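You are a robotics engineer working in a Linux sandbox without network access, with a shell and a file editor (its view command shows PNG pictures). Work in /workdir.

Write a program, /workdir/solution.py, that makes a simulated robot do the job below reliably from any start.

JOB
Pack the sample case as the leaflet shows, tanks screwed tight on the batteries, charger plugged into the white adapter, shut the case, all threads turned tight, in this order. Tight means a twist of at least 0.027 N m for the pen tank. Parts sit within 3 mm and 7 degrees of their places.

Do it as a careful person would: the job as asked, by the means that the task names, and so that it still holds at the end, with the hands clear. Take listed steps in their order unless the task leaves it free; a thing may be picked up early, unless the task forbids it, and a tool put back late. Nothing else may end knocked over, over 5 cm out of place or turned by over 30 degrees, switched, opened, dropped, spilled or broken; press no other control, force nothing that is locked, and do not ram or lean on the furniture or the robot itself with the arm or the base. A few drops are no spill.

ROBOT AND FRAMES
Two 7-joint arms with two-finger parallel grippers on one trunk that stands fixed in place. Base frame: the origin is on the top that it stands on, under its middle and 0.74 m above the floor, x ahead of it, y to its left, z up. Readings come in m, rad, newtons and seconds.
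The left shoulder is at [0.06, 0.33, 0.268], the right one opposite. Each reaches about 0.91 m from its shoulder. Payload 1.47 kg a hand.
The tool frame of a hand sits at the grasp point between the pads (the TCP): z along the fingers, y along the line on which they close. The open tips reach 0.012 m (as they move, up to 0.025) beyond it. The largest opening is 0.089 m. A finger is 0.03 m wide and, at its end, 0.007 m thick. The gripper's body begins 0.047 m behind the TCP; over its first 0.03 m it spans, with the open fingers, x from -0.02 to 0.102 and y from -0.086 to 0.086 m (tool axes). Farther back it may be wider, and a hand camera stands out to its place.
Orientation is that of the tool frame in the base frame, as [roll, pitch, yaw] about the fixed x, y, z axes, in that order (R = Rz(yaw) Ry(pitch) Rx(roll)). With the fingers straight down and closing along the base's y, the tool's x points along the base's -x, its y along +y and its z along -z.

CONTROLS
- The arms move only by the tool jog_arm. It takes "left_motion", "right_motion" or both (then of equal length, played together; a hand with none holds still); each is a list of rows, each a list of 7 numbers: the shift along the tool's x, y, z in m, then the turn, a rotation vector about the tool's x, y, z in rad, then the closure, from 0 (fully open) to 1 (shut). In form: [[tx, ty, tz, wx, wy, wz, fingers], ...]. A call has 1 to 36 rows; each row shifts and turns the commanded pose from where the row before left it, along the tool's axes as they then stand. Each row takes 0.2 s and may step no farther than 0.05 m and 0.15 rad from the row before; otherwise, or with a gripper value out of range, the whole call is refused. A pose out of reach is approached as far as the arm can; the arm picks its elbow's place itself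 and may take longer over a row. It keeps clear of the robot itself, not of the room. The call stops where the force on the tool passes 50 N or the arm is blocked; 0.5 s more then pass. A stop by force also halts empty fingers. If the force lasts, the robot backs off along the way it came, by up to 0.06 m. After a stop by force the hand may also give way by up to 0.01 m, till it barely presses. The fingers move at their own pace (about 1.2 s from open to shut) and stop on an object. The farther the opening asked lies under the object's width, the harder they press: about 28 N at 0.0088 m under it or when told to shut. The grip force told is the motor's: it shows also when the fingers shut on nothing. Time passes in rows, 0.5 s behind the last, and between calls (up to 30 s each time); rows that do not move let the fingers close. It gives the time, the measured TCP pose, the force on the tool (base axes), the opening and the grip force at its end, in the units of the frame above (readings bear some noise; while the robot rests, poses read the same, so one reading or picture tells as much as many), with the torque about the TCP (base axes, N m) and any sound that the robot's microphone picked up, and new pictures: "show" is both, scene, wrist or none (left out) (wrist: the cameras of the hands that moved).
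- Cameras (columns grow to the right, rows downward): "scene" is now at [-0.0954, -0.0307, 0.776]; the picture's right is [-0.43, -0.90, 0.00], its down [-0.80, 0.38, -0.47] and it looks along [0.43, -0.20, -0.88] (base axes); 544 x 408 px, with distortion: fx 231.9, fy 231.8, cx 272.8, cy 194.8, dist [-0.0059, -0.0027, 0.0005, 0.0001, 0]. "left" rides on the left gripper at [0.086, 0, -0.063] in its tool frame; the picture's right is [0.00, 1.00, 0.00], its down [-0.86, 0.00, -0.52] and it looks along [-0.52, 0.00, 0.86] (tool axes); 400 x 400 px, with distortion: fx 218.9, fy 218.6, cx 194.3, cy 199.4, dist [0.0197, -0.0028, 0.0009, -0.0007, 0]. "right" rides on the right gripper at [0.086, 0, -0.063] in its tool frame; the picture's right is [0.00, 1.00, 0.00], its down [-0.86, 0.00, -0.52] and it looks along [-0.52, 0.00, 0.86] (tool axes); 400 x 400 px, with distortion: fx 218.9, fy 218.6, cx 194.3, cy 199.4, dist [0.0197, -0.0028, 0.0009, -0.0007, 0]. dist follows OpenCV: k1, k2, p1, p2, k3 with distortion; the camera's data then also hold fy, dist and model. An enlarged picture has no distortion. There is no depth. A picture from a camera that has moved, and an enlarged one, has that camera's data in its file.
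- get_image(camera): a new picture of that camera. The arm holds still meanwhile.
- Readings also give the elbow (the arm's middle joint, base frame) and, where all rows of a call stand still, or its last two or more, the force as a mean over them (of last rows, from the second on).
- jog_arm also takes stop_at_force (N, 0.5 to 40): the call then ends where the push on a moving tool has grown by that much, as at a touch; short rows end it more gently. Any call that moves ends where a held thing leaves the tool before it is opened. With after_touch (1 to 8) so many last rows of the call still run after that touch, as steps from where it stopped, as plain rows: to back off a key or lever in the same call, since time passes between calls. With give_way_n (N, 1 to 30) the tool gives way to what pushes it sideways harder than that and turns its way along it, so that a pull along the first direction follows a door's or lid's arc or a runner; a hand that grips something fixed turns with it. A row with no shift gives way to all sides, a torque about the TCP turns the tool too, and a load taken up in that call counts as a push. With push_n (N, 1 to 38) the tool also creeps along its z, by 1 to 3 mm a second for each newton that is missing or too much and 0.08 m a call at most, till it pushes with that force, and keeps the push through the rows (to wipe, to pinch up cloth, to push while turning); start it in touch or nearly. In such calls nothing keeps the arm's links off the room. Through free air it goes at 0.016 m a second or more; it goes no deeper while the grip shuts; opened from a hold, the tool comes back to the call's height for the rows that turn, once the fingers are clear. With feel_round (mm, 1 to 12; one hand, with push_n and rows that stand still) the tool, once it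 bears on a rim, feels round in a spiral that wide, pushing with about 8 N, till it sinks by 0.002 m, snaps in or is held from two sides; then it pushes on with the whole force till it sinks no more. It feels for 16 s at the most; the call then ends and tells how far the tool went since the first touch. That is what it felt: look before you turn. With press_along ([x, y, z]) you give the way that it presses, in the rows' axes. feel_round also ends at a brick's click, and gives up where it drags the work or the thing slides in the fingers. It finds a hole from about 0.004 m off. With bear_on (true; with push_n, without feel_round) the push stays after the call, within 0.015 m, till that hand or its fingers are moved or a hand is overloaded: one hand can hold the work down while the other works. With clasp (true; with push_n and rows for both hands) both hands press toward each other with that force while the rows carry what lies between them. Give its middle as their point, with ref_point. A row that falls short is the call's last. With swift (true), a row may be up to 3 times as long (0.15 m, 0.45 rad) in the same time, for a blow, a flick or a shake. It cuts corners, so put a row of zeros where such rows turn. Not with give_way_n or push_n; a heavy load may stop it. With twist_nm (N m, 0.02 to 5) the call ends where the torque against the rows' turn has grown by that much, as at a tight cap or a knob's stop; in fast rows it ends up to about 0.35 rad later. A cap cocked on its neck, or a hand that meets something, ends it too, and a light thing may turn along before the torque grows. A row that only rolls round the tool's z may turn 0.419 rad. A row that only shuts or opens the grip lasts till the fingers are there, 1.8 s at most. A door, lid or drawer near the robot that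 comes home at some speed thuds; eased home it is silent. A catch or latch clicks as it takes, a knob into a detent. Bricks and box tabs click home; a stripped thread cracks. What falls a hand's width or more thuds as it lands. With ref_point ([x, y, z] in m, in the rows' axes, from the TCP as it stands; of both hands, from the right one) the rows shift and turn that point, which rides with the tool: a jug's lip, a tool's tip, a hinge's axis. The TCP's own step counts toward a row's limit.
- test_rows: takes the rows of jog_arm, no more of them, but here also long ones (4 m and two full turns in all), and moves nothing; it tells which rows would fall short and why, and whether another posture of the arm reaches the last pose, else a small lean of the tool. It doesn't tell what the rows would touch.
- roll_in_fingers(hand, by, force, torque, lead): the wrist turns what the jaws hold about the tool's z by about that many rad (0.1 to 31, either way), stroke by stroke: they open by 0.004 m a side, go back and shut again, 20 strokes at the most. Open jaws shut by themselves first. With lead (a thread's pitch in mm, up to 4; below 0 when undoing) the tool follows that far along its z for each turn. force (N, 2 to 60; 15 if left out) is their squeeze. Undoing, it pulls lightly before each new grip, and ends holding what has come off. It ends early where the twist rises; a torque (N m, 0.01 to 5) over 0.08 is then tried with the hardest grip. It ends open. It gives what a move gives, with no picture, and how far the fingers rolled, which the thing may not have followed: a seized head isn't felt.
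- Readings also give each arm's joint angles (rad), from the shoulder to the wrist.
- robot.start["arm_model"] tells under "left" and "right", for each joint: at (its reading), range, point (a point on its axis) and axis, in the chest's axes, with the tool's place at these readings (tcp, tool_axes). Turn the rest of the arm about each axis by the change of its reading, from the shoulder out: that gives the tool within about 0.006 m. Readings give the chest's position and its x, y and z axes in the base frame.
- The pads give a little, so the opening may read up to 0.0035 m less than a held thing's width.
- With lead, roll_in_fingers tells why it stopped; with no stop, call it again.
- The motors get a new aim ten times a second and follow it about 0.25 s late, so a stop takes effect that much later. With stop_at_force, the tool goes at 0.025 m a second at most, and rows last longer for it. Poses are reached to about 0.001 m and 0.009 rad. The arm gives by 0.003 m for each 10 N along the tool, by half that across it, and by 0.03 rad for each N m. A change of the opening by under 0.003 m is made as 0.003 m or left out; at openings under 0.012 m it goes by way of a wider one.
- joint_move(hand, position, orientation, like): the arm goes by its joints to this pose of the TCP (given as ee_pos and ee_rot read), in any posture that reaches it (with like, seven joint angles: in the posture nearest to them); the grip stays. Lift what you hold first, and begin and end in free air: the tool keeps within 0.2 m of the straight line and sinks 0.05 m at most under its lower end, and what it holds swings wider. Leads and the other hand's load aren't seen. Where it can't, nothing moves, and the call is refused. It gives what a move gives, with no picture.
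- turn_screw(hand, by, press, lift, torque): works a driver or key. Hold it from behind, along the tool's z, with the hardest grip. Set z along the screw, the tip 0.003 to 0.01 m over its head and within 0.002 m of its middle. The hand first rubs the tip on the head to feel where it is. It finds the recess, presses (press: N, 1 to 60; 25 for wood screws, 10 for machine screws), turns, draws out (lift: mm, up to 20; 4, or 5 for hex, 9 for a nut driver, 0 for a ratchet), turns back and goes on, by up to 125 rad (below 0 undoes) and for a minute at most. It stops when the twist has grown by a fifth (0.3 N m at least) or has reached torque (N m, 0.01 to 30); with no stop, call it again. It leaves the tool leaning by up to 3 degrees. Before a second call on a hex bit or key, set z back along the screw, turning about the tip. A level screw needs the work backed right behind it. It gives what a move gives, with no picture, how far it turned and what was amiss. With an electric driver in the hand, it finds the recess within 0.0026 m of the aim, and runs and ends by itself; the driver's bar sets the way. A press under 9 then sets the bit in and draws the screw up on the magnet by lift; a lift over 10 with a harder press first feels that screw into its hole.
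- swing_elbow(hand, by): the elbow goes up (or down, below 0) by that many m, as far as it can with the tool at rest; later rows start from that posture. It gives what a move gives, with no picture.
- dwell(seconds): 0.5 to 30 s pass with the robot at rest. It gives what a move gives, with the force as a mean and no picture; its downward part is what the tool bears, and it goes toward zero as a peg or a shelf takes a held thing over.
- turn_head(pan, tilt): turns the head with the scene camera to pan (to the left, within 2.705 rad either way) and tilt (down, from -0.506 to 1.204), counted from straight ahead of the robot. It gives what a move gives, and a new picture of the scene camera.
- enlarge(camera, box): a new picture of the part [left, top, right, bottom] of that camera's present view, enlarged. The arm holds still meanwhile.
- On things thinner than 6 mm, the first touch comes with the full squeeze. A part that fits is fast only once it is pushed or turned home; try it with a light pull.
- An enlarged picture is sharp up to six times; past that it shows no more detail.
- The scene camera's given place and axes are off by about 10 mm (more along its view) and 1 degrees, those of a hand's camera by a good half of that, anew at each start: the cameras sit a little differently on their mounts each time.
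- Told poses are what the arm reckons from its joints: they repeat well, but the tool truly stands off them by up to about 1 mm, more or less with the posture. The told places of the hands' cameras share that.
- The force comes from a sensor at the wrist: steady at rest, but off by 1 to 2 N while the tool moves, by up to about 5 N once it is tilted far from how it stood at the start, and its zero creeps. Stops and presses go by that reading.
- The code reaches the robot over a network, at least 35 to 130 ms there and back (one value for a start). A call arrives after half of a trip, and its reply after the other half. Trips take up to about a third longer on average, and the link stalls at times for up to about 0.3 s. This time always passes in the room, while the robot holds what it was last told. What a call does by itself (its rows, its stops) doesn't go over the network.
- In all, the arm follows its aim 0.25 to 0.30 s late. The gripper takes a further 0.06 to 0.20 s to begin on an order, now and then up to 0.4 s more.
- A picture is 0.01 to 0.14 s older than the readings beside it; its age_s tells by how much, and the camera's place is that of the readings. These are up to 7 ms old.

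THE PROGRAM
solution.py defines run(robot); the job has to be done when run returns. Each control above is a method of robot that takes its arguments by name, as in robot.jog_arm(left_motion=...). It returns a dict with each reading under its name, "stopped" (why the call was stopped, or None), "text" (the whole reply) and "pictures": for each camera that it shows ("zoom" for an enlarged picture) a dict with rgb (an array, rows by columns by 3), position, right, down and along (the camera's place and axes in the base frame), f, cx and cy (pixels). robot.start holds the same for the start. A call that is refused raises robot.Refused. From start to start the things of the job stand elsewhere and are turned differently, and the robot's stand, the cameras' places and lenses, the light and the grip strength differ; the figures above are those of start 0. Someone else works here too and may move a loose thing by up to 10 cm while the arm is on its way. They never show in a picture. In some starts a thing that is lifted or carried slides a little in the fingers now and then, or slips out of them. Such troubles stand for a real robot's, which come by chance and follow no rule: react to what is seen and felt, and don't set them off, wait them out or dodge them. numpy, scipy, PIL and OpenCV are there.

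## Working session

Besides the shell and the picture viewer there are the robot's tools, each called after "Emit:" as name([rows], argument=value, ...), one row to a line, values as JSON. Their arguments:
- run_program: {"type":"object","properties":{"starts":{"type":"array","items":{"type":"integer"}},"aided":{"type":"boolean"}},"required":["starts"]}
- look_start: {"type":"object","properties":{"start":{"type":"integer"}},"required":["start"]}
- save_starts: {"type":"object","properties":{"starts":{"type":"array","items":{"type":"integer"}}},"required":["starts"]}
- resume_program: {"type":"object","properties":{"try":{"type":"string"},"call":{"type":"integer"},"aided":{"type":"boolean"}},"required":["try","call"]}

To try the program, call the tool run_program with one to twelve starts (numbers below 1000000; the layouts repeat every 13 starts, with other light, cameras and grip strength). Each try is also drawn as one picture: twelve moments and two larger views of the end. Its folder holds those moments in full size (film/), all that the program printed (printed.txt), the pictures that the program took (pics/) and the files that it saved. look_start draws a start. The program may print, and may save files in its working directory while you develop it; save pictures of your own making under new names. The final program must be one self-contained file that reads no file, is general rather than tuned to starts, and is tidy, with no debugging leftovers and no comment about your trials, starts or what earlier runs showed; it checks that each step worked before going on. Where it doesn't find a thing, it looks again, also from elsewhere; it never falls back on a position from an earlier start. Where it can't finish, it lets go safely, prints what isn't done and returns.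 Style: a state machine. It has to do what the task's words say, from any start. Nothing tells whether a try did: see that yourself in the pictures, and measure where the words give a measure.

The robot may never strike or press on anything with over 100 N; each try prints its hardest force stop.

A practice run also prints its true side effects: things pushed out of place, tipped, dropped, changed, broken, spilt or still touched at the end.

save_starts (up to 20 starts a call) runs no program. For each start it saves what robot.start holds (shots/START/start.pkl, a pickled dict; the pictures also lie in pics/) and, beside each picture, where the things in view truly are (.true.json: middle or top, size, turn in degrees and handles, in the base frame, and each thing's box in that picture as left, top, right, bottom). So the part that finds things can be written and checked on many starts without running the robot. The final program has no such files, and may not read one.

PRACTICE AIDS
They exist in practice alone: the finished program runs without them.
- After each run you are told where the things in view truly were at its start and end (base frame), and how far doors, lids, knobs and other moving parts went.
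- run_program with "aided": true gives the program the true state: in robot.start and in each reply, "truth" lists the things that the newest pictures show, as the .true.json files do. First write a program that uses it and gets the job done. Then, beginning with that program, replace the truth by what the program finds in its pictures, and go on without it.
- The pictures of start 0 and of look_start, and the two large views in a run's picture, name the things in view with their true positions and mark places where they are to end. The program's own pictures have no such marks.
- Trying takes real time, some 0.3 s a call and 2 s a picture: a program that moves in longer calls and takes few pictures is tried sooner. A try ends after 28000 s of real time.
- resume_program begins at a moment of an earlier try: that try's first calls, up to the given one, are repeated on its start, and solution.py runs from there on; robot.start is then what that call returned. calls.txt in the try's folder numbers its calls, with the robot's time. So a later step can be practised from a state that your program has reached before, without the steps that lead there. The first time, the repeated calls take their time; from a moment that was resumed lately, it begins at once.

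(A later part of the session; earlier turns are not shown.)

```bash
cd /workdir && cat src/f_parts.py
```

```text
# ---------------------------------------------------------------- the parts

UPRIGHT = turn(y=-90 * DEG)
SQUARE_TURNS = [turn(*vector) for vector in Rotation.create_group("O").as_rotvec()]
RACK_HEIGHT = 0.02
BOTTLE_COLOURS = ("red", "yellow", "green", "brown")
PEN_COLOURS = ("white", "purple")


def placed_at(x, y, z, yaw):
    """A pose from millimetres and degrees."""
    return shift(x * MM, y * MM, z * MM) @ turn(z=yaw * DEG)


def on_end(pose):
    return abs(pose[2, 0]) > 0.7


@dataclass(eq=False)
class Grip:
    """A pose of the tool in a part's frame, the width between the pads there, and how much worse than the best it is."""
    pose: np.ndarray
    width: float
    drawback: float


def grips(width, *ways, base=np.eye(4), flipped=2.5):
    """Grips from above on something that lies along x, each with the camera toward either end.

    A way is (place of the finger's middle along x, depth of its lowest point under the axis, lean of the hand's top
    toward +x) in mm and degrees. The camera sees the part best from the side that the hand leans away from.
    """
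    found = []
    for flip, (rank, (place, depth, lean)) in itertools.product((1, -1), enumerate(ways)):
        side, lean = flip * (1 if lean <= 0 else -1), lean * DEG
        height = 4 + 12 * abs(np.sin(lean)) - 4 * np.cos(lean) - depth
        pose = shift(place * MM, 0, height * MM) @ pointing_down(np.pi * (side < 0), lean * side)
        found.append(Grip(base @ pose @ shift(z=-finger_tip(width * MM)), width * MM, 0.6 * rank + (flipped if flip < 0 else 0)))
    return [grip for grip in found if np.isfinite(grip.drawback)]


@dataclass(eq=False)
class Part:
    """A thing to pack, and what is known of it.

    seat is its place in the case's frame, and mate the part that is still to be joined to it. mark tells its ends
    apart: a spot, the way that the spot faces, and a step from it onto plain colour. height is that of its middle on
    the rack, and cradles tells where along x (mm) the rack bears it. pose is where it last rested, doubts holds the
    spots at which it was sought in vain, and failures the tool poses at which it was not gripped.
    """
    name: str
    shape: Shape
    colour: str
    grips: list
    seat: np.ndarray = None
    mate: object = None
    is_round: bool = True
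    stands: bool = False
    mark: tuple = None
    height: float = RACK_HEIGHT
    cradles: tuple = ()
    pose: np.ndarray = None
    doubts: list = field(default_factory=list)
    failures: list = field(default_factory=list)
    known: bool = False
    level_known: bool = False
    on_rack: bool = False
    loose: bool = False
    packed: bool = False

    @property
    def centre(self):
        return apply(self.pose, self.shape.middle)

    def rack(self):
        """Balls round the cradles and their posts, or round the bar that a coil stands in."""
        if self.shape is RACKED_COIL:
            return np.array([(*self.centre[:2], 0.004, 0.016)])
        beside = self.shape.size[1] / 2 + 0.002
        spots = [(x * MM, y, z) for x in self.cradles for y in np.linspace(-beside, beside, 5) for z in (-0.011, -0.005)]
        return np.c_[apply(self.pose, np.reshape(spots, (-1, 3))), np.full(len(spots), 0.003)]

    def join_mate(self):
        self.shape, self.mate = self.shape + self.mate.shape, None

    def alike(self, pose, like):
        """A measured pose; the roll of a round part cannot be seen and is taken from another."""
        return aligned(pose, like) if self.is_round else pose

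    def reversed(self, pose):
        """The pose with the part's ends swapped."""
        return pose @ shift(*2 * self.shape.middle) @ turn(z=np.pi)

    def stances(self):
        """The ways in which the part can rest, the proper one first."""
        lying = [np.eye(4)] if self.is_round else [np.eye(4), turn(x=90 * DEG)]
        standing = [turn(z=np.pi) @ UPRIGHT, inv(UPRIGHT)] if self.shape.size[0] < 0.08 else []
        return standing + lying if self.stands else lying + standing

    def uprightness(self, pose):
        """1 in the proper stance, 0 on its side, -1 upside down."""
        return round(pose[2, 0] if self.stands else abs(pose[2, 2]))

    def spare_grips(self, pose):
        """Grips across the part at rest in any pose, each with a stance in which it can set the part down again."""
        ahead = heading(pose[:3, 2 if on_end(pose) else 0])
        found = [(grip, self.stances()[0]) for grip in self.grips if self.uprightness(pose) == 1]
        for quarter in range(4):
            base = inv(pose) @ shift(*apply(pose, self.shape.middle)) @ turn(z=ahead + quarter * 90 * DEG)
            stance = max(SQUARE_TURNS, key=lambda square: np.trace(square @ base))
            tipped = turn(y=90 * DEG) @ stance
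            length, width, _ = np.abs(stance[:3, :3]) @ self.shape.size / MM
            if width < 50:
                plain = grips(width, (0, 3, 0), (0, 3, -20), (0, 3, -35), (10, 3, -42), base=base, flipped=1.0)
                found += [(grip, stance) for grip in plain]
            if width < 50 and self.uprightness(tipped) > self.uprightness(stance):
                leaning = [(min(7, length / 2 - 10), 5, lean) for lean in (-57, -62)]
                found += [(grip, tipped) for grip in grips(width, *leaning, base=base, flipped=np.inf)]
        return found


def make_pen(number, colour):
    tank_grips = grips(14, (27.5, 6, -25), (27.5, 6, -15), (10.5, 5, 20), flipped=np.inf)
    tank = Part(f"tank {number}", TANK, "blue", tank_grips, cradles=(5, 42))
    battery_grips = grips(14, (-15.5, 6, -25), (-14, 7, -35), (-33.5, 4.5, 25), (-34, 6, 35))
    return Part(f"{colour} battery", battery_shape(colour), colour, battery_grips, mate=tank,
                mark=((-0.016, 0, 0.007), UP, (0.006, 0, 0)), cradles=(-73, -11))


def make_parts():
    """The parts in the leaflet's order. The seats of pens and bottles are set once their tags have been read."""
    car = Part("car adapter", CAR_ADAPTER, "black", grips(19.6, (45.5, 5, -25), (46.5, 5, -35)),
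               placed_at(27.55, 109.55, 1.7, -90), cradles=(10, 48))
    adapter = Part("white adapter", ADAPTER, "white", grips(30, (18, 0, -55), (18, 0, -60), flipped=np.inf),
                   is_round=False, mark=((0, 0, 0), (-1, 0, 0), (0, 0, 0.007)), cradles=(4.5, 33.5))
    charger = Part("charger", CHARGER, "black", grips(20, (-9, 4, -45), (-10, 4, -52), flipped=np.inf),
                   placed_at(-34.5, 57.6, 0.6, 180), adapter, is_round=False, cradles=(-29, -4))
    bottle_grips = grips(19, (28.5, 5, -30), (29.5, 6, -35), (28, 4, -25), (30.5, 6, -45))
    bottles = [Part(f"{colour} bottle", bottle_shape(colour), colour, bottle_grips, cradles=(7, 52))
               for colour in BOTTLE_COLOURS]
    tin_grips = grips(31.4, (6, 0, -40), (6, 0, -33), (6, 0, -48), (6, 0, -56), base=shift(0.0095) @ inv(UPRIGHT))
    tin = Part("tin", TIN, "orange", tin_grips, placed_at(-50.5, 100.6, -6.7, 180) @ UPRIGHT, stands=True,
               mark=((0.0199, 0, 0), (1, 0, 0), (0, 0.0105, 0)), height=0.014)
    coil_grips = grips(13, (0, 0, 0), base=shift(0.011) @ inv(UPRIGHT), flipped=0)
    coils = [Part(f"coil {number}", RACKED_COIL, "white", coil_grips, placed_at(63.5, y, -7.7, 90) @ UPRIGHT,
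                  stands=True, height=0.0204) for number, y in enumerate(COIL_ROWS, 1)]
    return [make_pen(*pen) for pen in enumerate(PEN_COLOURS, 1)] + [car, charger, *bottles, tin, *coils]
```

```bash
cd /workdir && cat src/a_geom.py src/b_arm.py
```

```text
"""Pack the sample case as its leaflet shows and shut it.

The hand cameras are calibrated on their own fingers, every part is found by its colours and measured by
fitting its outline, and the arms move on routes that are checked against the lid, the room and each other.
Poses are 4 x 4 matrices in the base frame; lengths are in metres unless a table says millimetres.
"""
import itertools
from dataclasses import dataclass, field
from enum import Enum, auto

import cv2
import numpy as np
from scipy.sparse.csgraph import dijkstra
from scipy.spatial import cKDTree
from scipy.spatial.transform import Rotation

MM = 0.001
DEG = np.pi / 180
UP = np.array([0.0, 0.0, 1.0])


class Trouble(Exception):
    """A step did not work; the state machine takes stock and tries it again."""


class NoWay(Trouble):
    """No free posture or route was found."""


class Refusal(Trouble):
    """The robot refused a call, and nothing moved."""


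# ---------------------------------------------------------------- geometry

def shift(x=0.0, y=0.0, z=0.0):
    pose = np.eye(4)
    pose[:3, 3] = x, y, z
    return pose


def turn(x=0.0, y=0.0, z=0.0):
    pose = np.eye(4)
    pose[:3, :3] = cv2.Rodrigues(np.array([x, y, z], float))[0]
    return pose


def inv(pose):
    return np.linalg.inv(pose)


def apply(pose, points):
    """Points (..., n, 3) carried by a pose or by a stack of poses."""
    points = np.asarray(points, float)
    if points.ndim == 1:
        return pose[..., :3, :3] @ points + pose[..., :3, 3]
    return points @ np.swapaxes(pose[..., :3, :3], -1, -2) + pose[..., None, :3, 3]


def unit(vectors):
    return vectors / np.maximum(np.linalg.norm(vectors, axis=-1, keepdims=True), 1e-12)


def rotvec(pose):
    return Rotation.from_matrix(pose[..., :3, :3]).as_rotvec()


def nudge(pose, change):
    """The pose shifted by change[:3] and turned about its origin by change[3:], both in the outer frame."""
    moved = turn(*change[3:]) @ pose
    moved[:3, 3] = pose[:3, 3] + change[:3]
    return moved


def offset(start, end):
    """The change that nudges start onto end."""
    return np.r_[end[:3, 3] - start[:3, 3], rotvec(end @ inv(start))]


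def close_by(pose, other, distance, angle):
    change = offset(pose, other)
    return np.linalg.norm(change[:3]) < distance and np.linalg.norm(change[3:]) < angle


def raised(pose, height):
    return shift(z=height) @ pose


def heading(vector):
    return np.arctan2(vector[1], vector[0])


def angle_between(a, b):
    return np.arccos(np.clip(unit(a) @ unit(b), -1, 1))


def frame(origin, x_axis, z_hint):
    """The pose with this origin and x axis whose z axis lies nearest to z_hint."""
    x_axis = unit(np.asarray(x_axis, float))
    y_axis = unit(np.cross(z_hint, x_axis))
    pose = shift(*origin)
    pose[:3, :3] = np.c_[x_axis, y_axis, np.cross(x_axis, y_axis)]
    return pose


def aligned(pose, like):
    """The pose of a round part, rolled about its axis to agree with another."""
    return frame(pose[:3, 3], pose[:3, 0], like[:3, 2])


def pointing_down(yaw, lean=0.0):
    """Fingers down with the camera's side at this heading; the hand's top leans toward that side."""
    return turn(z=yaw) @ turn(x=np.pi) @ turn(y=-lean)


def box_distance(pose, half, points):
    """Signed distance of points from a box."""
    beyond = np.abs((points - pose[:3, 3]) @ pose[:3, :3]) - half
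    return np.linalg.norm(np.maximum(beyond, 0), axis=-1) + np.minimum(beyond.max(-1), 0)


def ball_distance(balls, points):
    """Signed distance of points from the nearest of some balls (x, y, z, radius)."""
    squares = (points ** 2).sum(-1)[..., None] - 2 * points @ balls[:, :3].T + (balls[:, :3] ** 2).sum(-1)
    return (np.sqrt(np.abs(squares)) - balls[:, 3]).min(-1, initial=np.inf)


# ---------------------------------------------------------------- arms and routes

FULL_OPENING = 0.0887
# Balls round the right arm's links with all joints at zero, from its base: link, x, y, z, radius (mm).
LINK_BALLS = np.array([
    (0, 0, 0, 30, 64), (0, 0, 0, 90, 50), (0, 0, 0, 140, 50), (1, 0, 0, 200, 50), (1, 0, -10, 268, 56),
    (1, 0, 40, 268, 54), (2, 0, 110, 268, 28), (2, 0, 95, 315, 48), (2, 0, 85, 370, 50), (2, 0, 40, 390, 55),
    (2, 0, 0, 400, 55), (3, 0, 0, 470, 48), (3, 30, 0, 530, 50), (3, 52, 0, 561, 50), (3, 52, -40, 561, 50),
    (3, 40, 0, 590, 45), (4, 52, -85, 561, 48), (4, 30, -85, 620, 40), (4, -10, -50, 680, 50),
    (4, -25, 0, 710, 48), (5, -25, 0, 770, 45), (5, -25, 20, 830, 40), (5, -25, 50, 903, 45),
    (6, -25, -20, 903, 45), (6, -65, -10, 900, 45), (6, -101, 0, 890, 42), (6, -101, 0, 940, 42),
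    (7, -101, 0, 990, 40), (7, -101, 0, 1035, 43)])
# Balls round the gripper's body, the box on its back and its camera, in the tool frame: x, y, z, radius (mm).
BODY_BALLS = np.array([
    (0, 28, -70, 28), (0, -28, -70, 28), (0, 0, -70, 28), (0, 18, -100, 36), (0, -18, -100, 36),
    (-38, 0, -92, 22), (-38, 0, -110, 22), (93, 0, -75, 21), (65, 0, -97, 15)])
# Boxes round the head's foot and stalk, the leaflet's stand and the two walls: pose and half sizes.
ROOM = [(shift(-0.025, 0, 0.07), (0.07, 0.045, 0.07)), (shift(0.04, 0, 0.085), (0.035, 0.022, 0.022)),
        (shift(-0.06, -0.01, 0.4), (0.085, 0.04, 0.4)), (shift(-0.05, -0.64, 0.107) @ turn(y=-28 * DEG), (0.06, 0.24, 0.15)),
        (shift(0, 0.96, 0.5), (2, 0.5, 1)), (shift(-0.64, 0, 0.5), (0.5, 2, 1))]
TABLE = shift(z=-0.5), (2, 2, 0.504)
WORK_AREA = np.array([(0.08, -0.82), (0.42, 0.30)])
TABLE_AREA = np.array([(0.08, -0.88), (0.56, 0.38)])
ROUTE_FLOOR = 0.045
ROUTE_MARGIN = 0.012
CHOICE_MARGIN = 0.006
WORK_MARGIN = 0.002
NO_LOAD = np.zeros((0, 4))


def finger_tip(opening):
    """How far the finger tips reach beyond the TCP at this opening."""
    return np.sqrt(0.055 ** 2 - (0.035465 - (FULL_OPENING - opening) / 2) ** 2) - 0.030039


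def finger_balls(opening):
    """Balls round the knuckles (first four) and the fingers, in the tool frame."""
    half, tip = opening / 2, finger_tip(opening)
    side = [(0, 0.033 + 0.7 * half, -0.042, 0.021), (0, 0.016 + half, -0.02, 0.017)]
    side += [(x, half + 0.005, tip - z, 0.0085) for x in (-0.008, 0.008) for z in (0.009, 0.026)]
    return np.array([(x, sign * y, z, r) for x, y, z, r in side for sign in (1, -1)])


class Arm:
    """Kinematics of one arm, for stacks of postures."""

    def __init__(self, start, side):
        model, chest = start["arm_model"][side], np.array(start["chest position"])
        self.mirror = 1 if side == "right" else -1
        self.reading, self.limits = np.array(model["at"]), np.array(model["range"])
        self.axes, self.points = unit(np.array(model["axis"], float)), np.array(model["point"]) + chest
        self.twists = np.zeros((7, 4, 4))
        for twist, axis, point in zip(self.twists, self.axes, self.points):
            twist[:3, :3] = np.cross(np.eye(3), axis)
            twist[:3, 3] = np.cross(point, axis)
        self.tool_at_reading = frame(np.array(model["tcp"]) + chest, model["tool_axes"][0], model["tool_axes"][2])
        self.base = self.points[0] * (1, 1, 0)
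        self.link_of = LINK_BALLS[:, 0]
        upright = LINK_BALLS[:, 1:4] * (MM, self.mirror * MM, MM) + self.base
        self.centres = apply(inv(self.links(np.zeros(7)))[self.link_of], upright[:, None])

    def links(self, joints):
        change = (joints - self.reading)[..., None, None]
        steps = np.eye(4) + np.sin(change) * self.twists + (1 - np.cos(change)) * (self.twists @ self.twists)
        poses = [np.broadcast_to(np.eye(4), steps.shape[:-3] + (4, 4))]
        for joint in range(7):
            poses.append(poses[-1] @ steps[..., joint, :, :])
        return np.stack(poses, -3)

    def tool(self, joints):
        return self.links(joints)[..., 7, :, :] @ self.tool_at_reading

    def balls(self, joints, tool_balls):
        """Centres and radii of the balls round the links, followed by those that ride with the tool."""
        links = self.links(joints)
        on_links = apply(links[..., self.link_of, :, :], self.centres)[..., 0, :]
        on_tool = apply(links[..., 7, :, :] @ self.tool_at_reading, tool_balls[:, :3])
        return np.concatenate([on_links, on_tool], -2), np.r_[LINK_BALLS[:, 4] * MM, tool_balls[:, 3]]

    def solve(self, goal, joints, rounds):
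        """The postures nearest to the given ones that put the tool at the goal, and which of them get there."""
        for _ in range(rounds):
            links = self.links(joints)
            tool = links[:, 7] @ self.tool_at_reading
            axes = (links[:, :7, :3, :3] @ self.axes[:, :, None])[..., 0]
            levers = tool[:, None, :3, 3] - apply(links[:, :7], self.points[:, None])[:, :, 0]
            error = np.c_[goal[..., :3, 3] - tool[:, :3, 3],
                          0.3 * rotvec(goal[..., :3, :3] @ np.swapaxes(tool[:, :3, :3], 1, 2))]
            effect = np.concatenate([np.cross(axes, levers), 0.3 * axes], 2)
            step = (effect @ np.linalg.solve(np.swapaxes(effect, 1, 2) @ effect + 1e-4 * np.eye(6),
                                             error[..., None]))[..., 0]
            step /= np.maximum(1, np.abs(step).max(1, keepdims=True) / 0.5)
            joints = np.clip(joints + step, self.limits[:, 0] + 0.08, self.limits[:, 1] - 0.08)
        return joints, np.linalg.norm(error, axis=1) < 1.5 * MM

    def seeds(self, goal):
        """Rough postures with the elbow up, from which to solve for a goal."""
        bearing = self.mirror * heading(apply(goal, (0, 0, -0.2)) - self.base)
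        return np.array([(bearing - elbow, -0.3, elbow, 2.3, wrist, 1.2, roll) for elbow in (-1.2, -0.6, 0, 0.6, 1.2)
                         for wrist in (-1.2, 0, 1.2) for roll in (-2.0, 0, 2.0)])


class Planner:
    """Clearance, postures and routes of one arm.

    Nothing may touch the walls. The floors (boxes too) and the balls round other things are kept clear of as well,
    except by the finger tips and their load at work.
    """

    def __init__(self, arm, joints, opening, load, walls, floors, things):
        self.arm, self.joints, self.walls, self.floors, self.things = arm, joints, walls, floors, things
        self.loaded = len(load) > 0
        self.tool_balls = np.vstack([BODY_BALLS * MM, finger_balls(opening), load])
        link_of = np.r_[arm.link_of, np.full(len(self.tool_balls), 8)]
        self.tips = np.arange(len(link_of)) >= len(LINK_BALLS) + len(BODY_BALLS) + 4
        self.moving = link_of >= 2
        near, far = link_of[:, None], link_of[None]
        self.pairs = np.nonzero((near <= 2) & (far >= 5) | (near <= 4) & (far >= 7) | (near == 5) & (far == 8))

    def clearance(self, joints, working=False):
        """The least gap of each posture."""
        centres, radii = self.arm.balls(joints, self.tool_balls)
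        first, second = self.pairs
        own = np.linalg.norm(centres[:, first] - centres[:, second], axis=-1) - radii[first] - radii[second]
        walls = np.min([box_distance(*box, centres) for box in self.walls], 0)
        rest = np.min([box_distance(*box, centres) for box in self.floors] + [ball_distance(self.things, centres)], 0)
        gaps = np.minimum(walls, np.where(self.tips & working, np.inf, rest)) - radii
        return np.minimum(gaps[:, self.moving].min(1), own.min(1))

    def lowest(self, joints):
        centres, radii = self.arm.balls(joints, self.tool_balls)
        return (centres[..., 2] - radii)[:, self.moving].min(1)

    def follow(self, joints, poses):
        """Where straight moves through the poses lead from each posture, and the least gap on the way."""
        least = self.clearance(joints, working=True)
        for start, end in zip(poses, poses[1:]):
            change = offset(start, end)
            count = int(max(np.linalg.norm(change[:3]) / 0.03, np.linalg.norm(change[3:]) / 0.15)) + 1
            for step in range(1, count + 1):
                joints, reached = self.arm.solve(nudge(start, change * step / count), joints, 3)
                least = np.where(reached, np.minimum(least, self.clearance(joints, working=True)), -1)
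        return joints, least

    def postures(self, poses, margin=ROUTE_MARGIN):
        """(cost, posture) at the first pose, best first, from which the others are reached in straight moves."""
        joints, reached = self.arm.solve(poses[0], np.vstack([self.joints, self.arm.seeds(poses[0])]), 22)
        joints = joints[reached]
        if not len(joints):
            return []
        ends, gaps = self.follow(joints, poses)
        slack = np.minimum(np.abs(joints[..., None] - self.arm.limits), np.abs(ends[..., None] - self.arm.limits))
        costs = (60 * np.maximum(0.035 - gaps, 0) + 2 * np.maximum(0.4 - slack.min((1, 2)), 0)
                 + 0.1 * np.abs(joints - self.joints).max(1) + 0.15 * np.abs(joints[:, 2])
                 + 0.1 * np.abs(joints[:, 4]) + np.maximum(0.3 - joints[:, 5], 0))
        return [(costs[k], joints[k]) for k in np.argsort(costs) if gaps[k] >= margin]

    def route(self, goal, shunned):
        """Postures that lead to the goal on straight lines of the joints and round the shunned ones, or None.

        A load stays low over the table.
        """
        ends = np.array([self.joints, goal])
        berths = [(posture, min(0.3, 0.8 * np.abs(ends - posture).max(1).min())) for posture in shunned]
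        places = self.arm.tool(ends)[:, :3, 3]
        margin = min(ROUTE_MARGIN, self.clearance(ends).min() - 2 * MM)
        floor = min(ROUTE_FLOOR, self.lowest(ends).min() - 2 * MM)
        low = np.minimum(WORK_AREA[0], places[:, :2].min(0) - 0.01)
        high = np.maximum(WORK_AREA[1], places[:, :2].max(0) + 0.01)
        random = np.random.default_rng(0)
        for count, headroom in ((0, 0.04), (60, 0.04), (150, 0.08), (200, 0.25), (400, 0.35)):
            ceiling = places[:, 2].max() + (headroom if self.loaded else headroom + 0.15)

            def free(joints):
                at = self.arm.tool(joints)[:, :3, 3]
                over_table = (at[:, :2] > low).all(1) & (at[:, :2] < high).all(1)
                return np.all([self.clearance(joints) >= margin, self.lowest(joints) > floor, at[:, 2] < ceiling,
                               over_table | (not self.loaded)]
                              + [np.abs(joints - posture).max(1) >= berth for posture, berth in berths], 0)

            nodes = ends
            if count:
                share = np.clip(random.uniform(-0.2, 1.2, (count, 1)), 0, 1)
                seeds = ends[0] + share * (ends[1] - ends[0]) + random.normal(0, 0.1 + headroom, (count, 7))
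                vias = self.arm.tool(seeds)
                vias[:, :2, 3] += random.normal(0, 0.06, (count, 2))
                vias[:, 2, 3] = random.uniform(places[:, 2].min(), ceiling, count)
                joints = self.arm.solve(vias, seeds, 6)[0]
                nodes = np.vstack([ends, joints[free(joints)]])
            path = self._shortest(nodes, free)
            if path:
                return path
        return None

    @staticmethod
    def _shortest(nodes, free):
        """The shortest free way from the first node to the second; edges are checked only when they are needed."""
        weights = np.linalg.norm((nodes[:, None] - nodes) * (1, 1, 0.7, 1, 0.5, 0.7, 0.4), axis=-1) ** 1.2 + 0.1
        checked = set()
        for _ in range(250):
            lengths, before = dijkstra(weights, indices=1, return_predecessors=True)
            if np.isinf(lengths[0]):
                return None
            path = [0]
            while path[-1] != 1:
                path.append(before[path[-1]])
            for a, b in sorted(set(zip(path, path[1:])) - checked):
                if not free(np.linspace(nodes[a], nodes[b], int(np.abs(nodes[a] - nodes[b]).max() / 0.04) + 2)).all():
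                    weights[a, b] = weights[b, a] = 0
                    break
                checked.add((a, b))
            else:
                return list(nodes[path[1:]])
        return None
```

```bash
cd /workdir && cat src/g_hand.py src/h_cell.py
```

```text
# ---------------------------------------------------------------- one hand

class Hand:
    """An arm with its gripper and camera.

    aim is the commanded pose, entry the pose in free air from which the present work began, part what the hand
    holds, and hold that part's pose in the tool frame. If the part is to be put down, set_down lists the poses that
    are preferred for that.
    """

    def __init__(self, cell, side):
        self.cell, self.side = cell, side
        self.arm = Arm(cell.readings, side)
        view = cell.readings["pictures"][side]
        self.mount = inv(self.tool) @ frame(view["position"], view["right"], view["along"])
        self.focal, self.centre, self.width = view["f"], np.array([view["cx"], view["cy"]]), len(view["rgb"])
        self.aim, self.closure, self.grey = self.tool, 0.0, None
        self.entry = self.part = self.hold = self.held_width = self.set_down = None

    def read(self, name):
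        return np.array(self.cell.readings[f"{self.side}_{name}"], float)

    @property
    def tool(self):
        pose = shift(*self.read("ee_pos"))
        pose[:3, :3] = Rotation.from_euler("xyz", self.read("ee_rot")).as_matrix()
        return pose

    @property
    def opening(self):
        return float(self.read("grip_width"))

    @property
    def held(self):
        return self.tool @ self.hold

    @property
    def other(self):
        return self.cell.hands["left" if self.side == "right" else "right"]

    @property
    def load(self):
        """Balls round the held part, in the tool frame."""
        return self.part.shape.balls(self.hold) if self.part else NO_LOAD

    def balls(self, joints):
        return np.c_[self.arm.balls(joints, np.vstack([BODY_BALLS * MM, finger_balls(self.opening), self.load]))]

    def planner(self, opening=None, load=None, other_parked=False, walls=None):
        cell, other = self.cell, self.other
        things = np.vstack([other.balls(other.parking if other_parked else other.read("joint angles")), cell.clutter()])
        return Planner(self.arm, self.read("joint angles"), opening or self.opening, self.load if load is None else load,
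                       walls or ROOM + cell.lid_boxes(), cell.floors(), things)

    def act(self, control, **arguments):
        """A control that moves this arm; tells whether it ended at a touch or twist that it was told to stop at."""
        reply = self.cell.call(control, **arguments)
        short = [text for name, text in reply.items() if "out of reach" in name]
        if reply["stopped"] or short or "push_n" in arguments or control == "roll_in_fingers":
            self.aim = self.tool
        if short:
            raise Trouble(f"the {self.side} hand is out of reach: {short[0]}")
        if self.part and (self.opening < 0.4 * self.held_width or "left the tool" in (reply["stopped"] or "")):
            part, pose, self.part = self.part, self.held, None
            part.pose, part.known = pose, False
            raise Trouble(f"the {part.name} slipped out of the {self.side} hand")
        if reply["stopped"] and "asked" not in reply["stopped"]:
            raise Trouble(f"the {self.side} hand was stopped: {reply['stopped']}")
        return bool(reply["stopped"])

    def jog(self, rows, **options):
        return self.act("jog_arm", **{f"{self.side}_motion": [[*map(float, row), self.closure] for row in rows]}, **options)

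    def follow(self, poses, **options):
        """Move through poses that lie close together; tells whether a touch ended the move."""
        rows = [offset(np.eye(4), inv(before) @ after) for before, after in zip([self.aim] + poses, poses)]
        self.aim = poses[-1]
        return any(self.jog(rows[first:first + 36], **options) for first in range(0, len(rows), 36))

    def move(self, goal, speed=0.1, **options):
        """A straight move; tells whether a touch ended it."""
        change = offset(self.aim, goal)
        count = int(max(np.linalg.norm(change[:3]) / (0.2 * speed), np.linalg.norm(change[3:]) / 0.12)) + 1
        return self.follow([nudge(self.aim, change * step / count) for step in range(1, count + 1)], **options)

    def creep(self, goal, what):
        """A slow straight move close by other things, on which nothing should be touched."""
        if self.move(goal, 0.025, stop_at_force=6):
            raise Trouble(f"the {self.side} hand met something on its way to {what}")

    def settle(self, goal, point, tolerance=0.3 * MM):
        """A short move, corrected until a point of the tool lies where it should."""
        self.move(goal, 0.03)
        for attempt in range(6):
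            error = apply(goal, point) - apply(self.tool, point)
            if np.linalg.norm(error * (1, 1, 0.5)) < tolerance * (1 + 0.15 * attempt):
                break
            self.move(shift(*0.7 * error) @ self.aim)

    def travel(self, goal, joints):
        """Go to a pose in a chosen posture, round everything that is in the way; tells whether there was a way."""
        shunned = []
        while len(shunned) < 4 and (path := self.planner().route(joints, shunned)):
            stops, self.entry = [self.read("joint angles")], None
            for end in path:
                length = np.abs((end - stops[-1]) * (1, 1, 1, 1, 1, 1, 0.5)).max()
                stops += list(np.linspace(stops[-1], end, int(length / 0.7) + 2)[1:])
            try:
                for stop in stops[1:]:
                    self.swing(goal if stop is stops[-1] else self.arm.tool(stop), stop)
            except Refusal:
                shunned.append((self.read("joint angles") + stop) / 2)
                continue
            self.entry = goal
            return True
        return False

    def swing(self, pose, joints):
        angles = Rotation.from_matrix(pose[:3, :3]).as_euler("xyz")
        self.act("joint_move", hand=self.side, position=pose[:3, 3].tolist(), orientation=angles.tolist(),
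                 like=joints.tolist())
        self.aim = pose

    def reach(self, choices, margin=WORK_MARGIN, **setting):
        """Go to the first pose of the first choice whose further poses can then be reached in straight moves."""
        for poses in choices:
            tried = []
            for _, joints in self.planner(**setting).postures(poses, margin):
                if len(tried) < 3 and all(np.abs(joints - earlier).max() > 0.25 for earlier in tried):
                    if self.travel(poses[0], joints):
                        return poses
                    tried.append(joints)
        raise NoWay(f"the {self.side} hand finds no free posture")

    def back_out(self):
        """Return to where the present work began. Turning back comes first, as that undoes a thread."""
        self.aim = self.tool
        if self.entry is not None and not close_by(self.aim, self.entry, 2 * MM, 2 * DEG):
            for goal in (shift(*(self.aim - self.entry)[:3, 3]) @ self.entry, self.entry):
                if self.move(goal, 0.025, stop_at_force=15):
                    raise Trouble(f"the {self.side} hand is caught")

    @property
    def parking(self):
        return np.array(OUT_OF_THE_WAY if self.side == "left" and self.part is None else PARKING[self.side])

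    def park(self, joints=None):
        joints = self.parking if joints is None else np.array(joints)
        if np.abs(joints - self.read("joint angles")).max() > 0.2 and not self.travel(self.arm.tool(joints), joints):
            raise NoWay(f"the {self.side} hand finds no way to its parking place")

    def open_to(self, opening):
        self.closure = float(np.clip(1 - opening / FULL_OPENING, 0, 1))
        self.jog([np.zeros(6)])

    def grasp(self, part, pose, width):
        """Shut the fingers on a part that lies at this pose. The pads centre it and turn it parallel to themselves."""
        before = self.opening
        self.open_to(0)
        if not -3.5 * MM < self.opening - width < 1.5 * MM:
            self.open_to(before)
            raise Trouble(f"the {self.side} hand did not get hold of the {part.name}")
        hold = inv(self.tool) @ pose @ shift(*part.shape.middle)
        across, chief = hold[1, :3], np.abs(hold[1, :3]).argmax()
        gripped_side = unit(across * ((0, 1, 1) if part.is_round and chief else np.eye(3)[chief]))
        hold = nudge(hold, np.r_[0, -hold[1, 3], 0, np.cross(hold[:3, :3] @ gripped_side, (0, 1, 0))])
        self.part, self.hold = part, hold @ shift(*-part.shape.middle)
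        self.held_width, self.set_down, part.on_rack = self.opening, None, False

    def release(self, gap):
        part, pose, self.part = self.part, self.held, None
        self.open_to(self.opening + 2 * gap)
        part.pose, part.known = pose, True

    def viewing(self, point, distance, yaw, slant=0.0):
        """The pose from which the camera looks at a point, slanted from the vertical toward the heading yaw."""
        camera = shift(*point) @ turn(z=yaw) @ turn(y=slant) @ frame(distance * UP, (0, -1, 0), -UP)
        return camera @ inv(self.mount)

    def look(self, points=None, margin=0.0):
        """An enlarged picture of the points with a margin round them, or the whole view."""
        camera, low, size = self.tool @ self.mount, np.zeros(2), self.width
        if points is not None:
            local = apply(inv(camera), points)
            local[:, 2] = np.maximum(local[:, 2], 0.03)
            pixels = np.clip(self.centre + self.focal * local[:, :2] / local[:, 2:], 0, self.width)
            size = np.ptp(pixels, axis=0).max() + 2 * margin * self.focal / local[:, 2].mean()
            size = int(np.clip(size, self.width / 6 + 1, self.width))
            low = np.clip((pixels.min(0) + pixels.max(0) - size) / 2, 0, self.width - size)
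        return self.develop(self.enlarge(*map(int, low), size))

    def overview(self):
        """Nearly the whole view, sharper than one picture shows it. The first one gives the camera's grey."""
        size = int(0.44 * self.width)
        starts = self.width // 2 + 4 - size, self.width // 2 - 4
        shot = stitch([self.enlarge(left, top, size) for top in starts for left in starts])
        if self.grey is None:
            self.grey = self.develop(shot).grey()
        return self.develop(shot)

    def enlarge(self, left, top, size):
        return self.cell.call("enlarge", camera=self.side, box=[left, top, left + size, top + size])["pictures"]["zoom"]

    def develop(self, shot):
        return Picture(shot, self.tool @ self.mount, 0.0 if self.grey is None else self.grey)

    def calibrate(self):
        """Find how the camera really sits, from the edges of its own fingers, shut and open."""
        nominal, tool, views = self.mount, np.eye(4), []
        for opening, sides, margin in ((0.014, [(1, -1)], 0.02), (FULL_OPENING, [(1,), (-1,)], 0.008)):
            self.open_to(opening)
            for signs in sides:
                corners = [(x, sign * (self.opening / 2 + y), finger_tip(self.opening) - z)
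                           for sign in signs for x in (-0.016, 0.016) for y in (0, 0.012) for z in (0, 0.025)]
                picture = self.look(apply(self.tool, corners), margin)
                picture.pose, picture.eye = nominal, nominal[:3, 3]
                views.append((picture, finger_outline(self.opening)))
            if len(views) == 1:
                moves = np.eye(6)[:3] * 2 * MM
                score = contrast_score(picture, *views[0][1](picture, tool), 1.2 * MM)
                tool = search(score, lattice(tool, moves, (10, 10, 10)), moves)[0][0]
            tool, share = fit(views, tool, [10 * MM] * 3 + [0.008] * 3, 1.5 * MM, prior=np.eye(4))
            if share < 0.7:
                self.mount = nominal
                raise Trouble(f"the {self.side} camera does not make out its fingers")
            self.mount = inv(tool) @ nominal

    def hides(self, eye, points, margin=0.8 * MM):
        return hidden_by_fingers(self.tool, self.opening, eye, points, margin)


# ---------------------------------------------------------------- the work cell

LID_LENGTH, LID_THICKNESS = 0.178, 0.022
LID = Shape([("black", 0, ring(125, 11, 0), 178, ring(125, 11, 0))])
# Postures in which a hand waits low over the table, and one in which the empty left arm leaves the most room.
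PARKING = {"left": (-0.29, -0.31, 0.53, 2.53, 0.2, 0.9, 0.09), "right": (-0.6, 0.25, -0.33, 1.95, 0.1, 0.96, -0.98)}
OUT_OF_THE_WAY = (1.16, 0.1, -1.05, 1.45, 0.1, 1.6, 0.1)


class Cell:
    """The robot, its hands, and what is known of the case and the parts."""

    def __init__(self, robot):
        self.robot, self.readings, self.sounds = robot, dict(robot.start), []
        self.hands = {side: Hand(self, side) for side in ("left", "right")}
        self.items = make_parts()
        self.case, self.case_known, self.lid_angle, self.racks = None, False, None, {}

    def call(self, control, **arguments):
        try:
            reply = getattr(self.robot, control)(**arguments)
        except self.robot.Refused as refusal:
            raise Refusal(f"{control} was refused: {refusal}") from refusal
        self.readings.update(reply)
        self.sounds += [reply["heard"]] if "heard" in reply else []
        return reply

    @property
    def parts(self):
        """The items to pack, and the parts that are still to be joined to them."""
        return self.items + [item.mate for item in self.items if item.mate]

    def holder(self, part):
        return next((hand for hand in self.hands.values() if hand.part is part), None)

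    def whereabouts(self):
        """The pose of each part whose place is known."""
        return {part: self.holder(part).held if self.holder(part) else self.case @ part.seat if part.packed else part.pose
                for part in self.parts if part.known}

    def lid(self, angle):
        """The lid's frame: from the hinge, x along it and z out through its top."""
        return self.case @ shift(HINGE_X) @ turn(y=-angle)

    def lid_boxes(self):
        """Boxes round the lid, or round all places where it may stand."""
        if self.case is None:
            return [(shift(0.2, -0.24, 0.1), (0.1, 0.18, 0.112))]
        angles = np.array([72, 81, 90, 99]) * DEG if self.lid_angle is None else [self.lid_angle]
        return [(self.lid(angle) @ shift(0.09, 0, 0.011), (0.093, 0.126, 0.014)) for angle in angles]

    def floors(self):
        return [TABLE] + ([] if self.case is None else [(self.case @ shift(z=-0.01), (0.09, 0.126, 0.01))])

    def clutter(self, but=None):
        """Balls round the racks and the parts that rest, but for one part and the rack that it lies on."""
        racks = [balls for part, balls in self.racks.items() if not (part is but and part.on_rack)]
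        return np.vstack([NO_LOAD] + racks + [part.shape.balls(pose) for part, pose in self.whereabouts().items()
                                              if part is not but and not self.holder(part)])

    def screen(self, but=None, margin=0.8 * MM, depth=np.inf):
        """A function of an eye and points: which sight lines meet a finger, or a held or packed part.

        A part up to the given depth behind a point counts too, as it spoils the contrast there.
        """
        things = [(part.shape, inv(pose)) for part, pose in self.whereabouts().items()
                  if part is not but and (part.packed or self.holder(part))]
        fingers = [(hand.tool, hand.opening) for hand in self.hands.values()]

        def hidden(eye, points):
            reach = np.linalg.norm(points - eye, axis=1) + depth
            behind = [hidden_by_fingers(tool, opening, eye, points, margin) for tool, opening in fingers]
            behind += [shape.cast(apply(to_shape, eye), apply(to_shape, points), margin)[0] < reach
                       for shape, to_shape in things]
            return np.any(behind, 0)
        return hidden

    def measure_case(self, picture):
        outline = case_outline(self.screen(margin=2 * MM))
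        level = shift(*self.case[:2, 3], FOAM_TOP) @ turn(z=heading(self.case[:3, 0]))
        moves, case, share = np.eye(6)[[0, 1, 5]] * [[2 * MM], [2 * MM], [DEG]], level, 0.0
        if len(outline(picture, level)[0]) > 40:
            score = contrast_score(picture, *outline(picture, level), 1.5 * MM)
            start = search(score, lattice(level, moves, (5, 5, 3)), moves)[0][0]
            case, share = fit([(picture, outline)], start, [0.01, 0.01, 0.001, 0.003, 0.003, 0.1], 2 * MM)
        unmoved = self.case_known and np.abs(offset(level, case) / ([2.5 * MM] * 3 + [DEG] * 3)).max() < 1
        self.note("case", share, offset(level, case) * [1e3, 1e3, 1e3, 57, 57, 57])
        self.case_known = share > (0.55 if unmoved else 0.75)
        if not self.case_known:
            raise Trouble("the case is not where it was")
        self.case = case

    def check_case(self, hand):
        self.measure_case(hand.look(apply(self.case, FOAM_POINTS)))

    def measure_resting(self, part, view):
        pose, merit = locate(part.shape, part.pose, [view], *ON_ITS_LEVEL)
        self.note("resting", part.name, merit, offset(part.pose @ shift(*part.shape.middle), part.alike(pose, part.pose) @ shift(*part.shape.middle)) * [1e3, 1e3, 1e3, 57, 57, 57])
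        part.known = merit > FAIR_MERIT
        if not part.known:
            raise Trouble(f"the {part.name} is not where it was")
        part.pose = part.alike(pose, part.pose)

    def view_of(self, hand, part, margin=0.018):
        """A close picture of a resting part, and what hides things in it."""
        return hand.look(part.shape.points(part.pose), margin), self.screen(part)

    def follow_slide(self, picture, holder, outline, axes, spread, counts):
        """The pose of a held part and the share of its outline found; it may have slid or turned by up to counts steps."""
        views, held = [(picture, outline)], holder.held
        pivot = apply(inv(holder.hold), (0, 0, finger_tip(holder.opening) - 0.008))
        pose, share = fit(views, held, spread, 1.5 * MM, axes, pivot=pivot)
        self.note("   still", share, offset(holder.hold @ shift(*pivot), inv(holder.tool) @ pose @ shift(*pivot)) * [1e3, 1e3, 1e3, 57, 57, 57])
        if share < 0.8 and len(outline(picture, held)[0]) >= 8:
            steps = np.array([1.2 * MM] * 3 + [3 * DEG] * 3)
            score = contrast_score(picture, *outline(picture, held), 0.7 * MM)
            for start in (held, *search_near(score, held, steps, counts, pivot, axes)[0][:2]):
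                slid, slid_share = fit(views, start, np.maximum(spread, steps * counts / 4), 1.5 * MM, axes, held, pivot)
                if slid_share > max(share + 0.12, 0.55):
                    pose, share = slid, slid_share
                    self.note("   slid", slid_share, offset(holder.hold @ shift(*pivot), inv(holder.tool) @ slid @ shift(*pivot)) * [1e3, 1e3, 1e3, 57, 57, 57])
        return pose, share

    def measure_held(self, hand, picture):
        """Find how a part lies in the camera's own hand, across the line of sight; edges from pad to pad show a slide."""
        shape, between_pads = hand.part.shape, hand.tool[:3, 1]
        outline = shape_outline(shape, self.screen(hand.part, depth=0), ("cream",))

        def crosswise(picture, pose):
            points, across, brighter = outline(picture, pose)
            keep = np.abs(across @ hand.hold[1, :3]) < 0.75
            return points[keep], across[keep], brighter[keep]

        middle = hand.held @ shift(*shape.middle)
        sight = unit(middle[:3, 3] - picture.eye)
        axes = frame((0, 0, 0), np.cross(between_pads, sight), sight)[:3, :3]
        pose, share = self.follow_slide(picture, hand, crosswise, axes, [MM, 0.1 * MM, MM, 0.001, 0.01, 0.001],
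                                        (7, 0, 0, 0, 0, 0))
        pose, whole = fit([(picture, outline)], pose, [0.01 * MM, 0.3 * MM, 0.01 * MM, 0.005, 0.0002, 0.005], MM, axes,
                          pivot=shape.middle)
        slide, swing = offset(middle, pose @ shift(*shape.middle)).reshape(2, 3)
        self.note("held", hand.part.name, share, whole, np.r_[slide @ axes / MM, swing @ axes / DEG])
        if max(share, whole) > 0.45:
            seen = np.r_[slide - (slide @ sight) * sight, (swing @ sight) * sight]
            hand.hold = inv(hand.tool) @ nudge(middle, seen) @ shift(*-shape.middle)

    def sight(self, picture, holder):
        """The pose of a part in the other hand.

        The two arms do not reckon places quite alike, so only a plain slide between the pads is taken into the hold.
        """
        outline, between_pads = shape_outline(holder.part.shape, self.screen(holder.part), ()), holder.tool[:3, 1]
        pose, share = self.follow_slide(picture, holder, outline, holder.tool[:3, :3], [MM] * 3 + [0.01, 0.02, 0.01],
                                        (7, 0, 7, 0, 4, 0))
        self.note("sight", holder.part.name, share, offset(holder.held, pose) * [1e3, 1e3, 1e3, 57, 57, 57])
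        if share < 0.45:
            raise Trouble(f"the {holder.part.name} is not made out from the other hand")
        pose = holder.part.alike(pose, holder.held)
        sideways, change = unit(np.cross(between_pads, pose[:3, 3] - picture.eye)), offset(holder.held, pose)
        slide, swing = change[:3] @ sideways, change[3:] @ between_pads
        if abs(slide) > 2 * MM or abs(swing) > 2 * DEG:
            holder.hold = inv(holder.tool) @ nudge(holder.held, np.r_[slide * sideways, swing * between_pads])
            self.note("   adopted", slide / MM, swing / DEG)
        return pose

    def check_hold(self, hand):
        self.measure_held(hand, hand.look(hand.part.shape.points(hand.held), 0.012))
```

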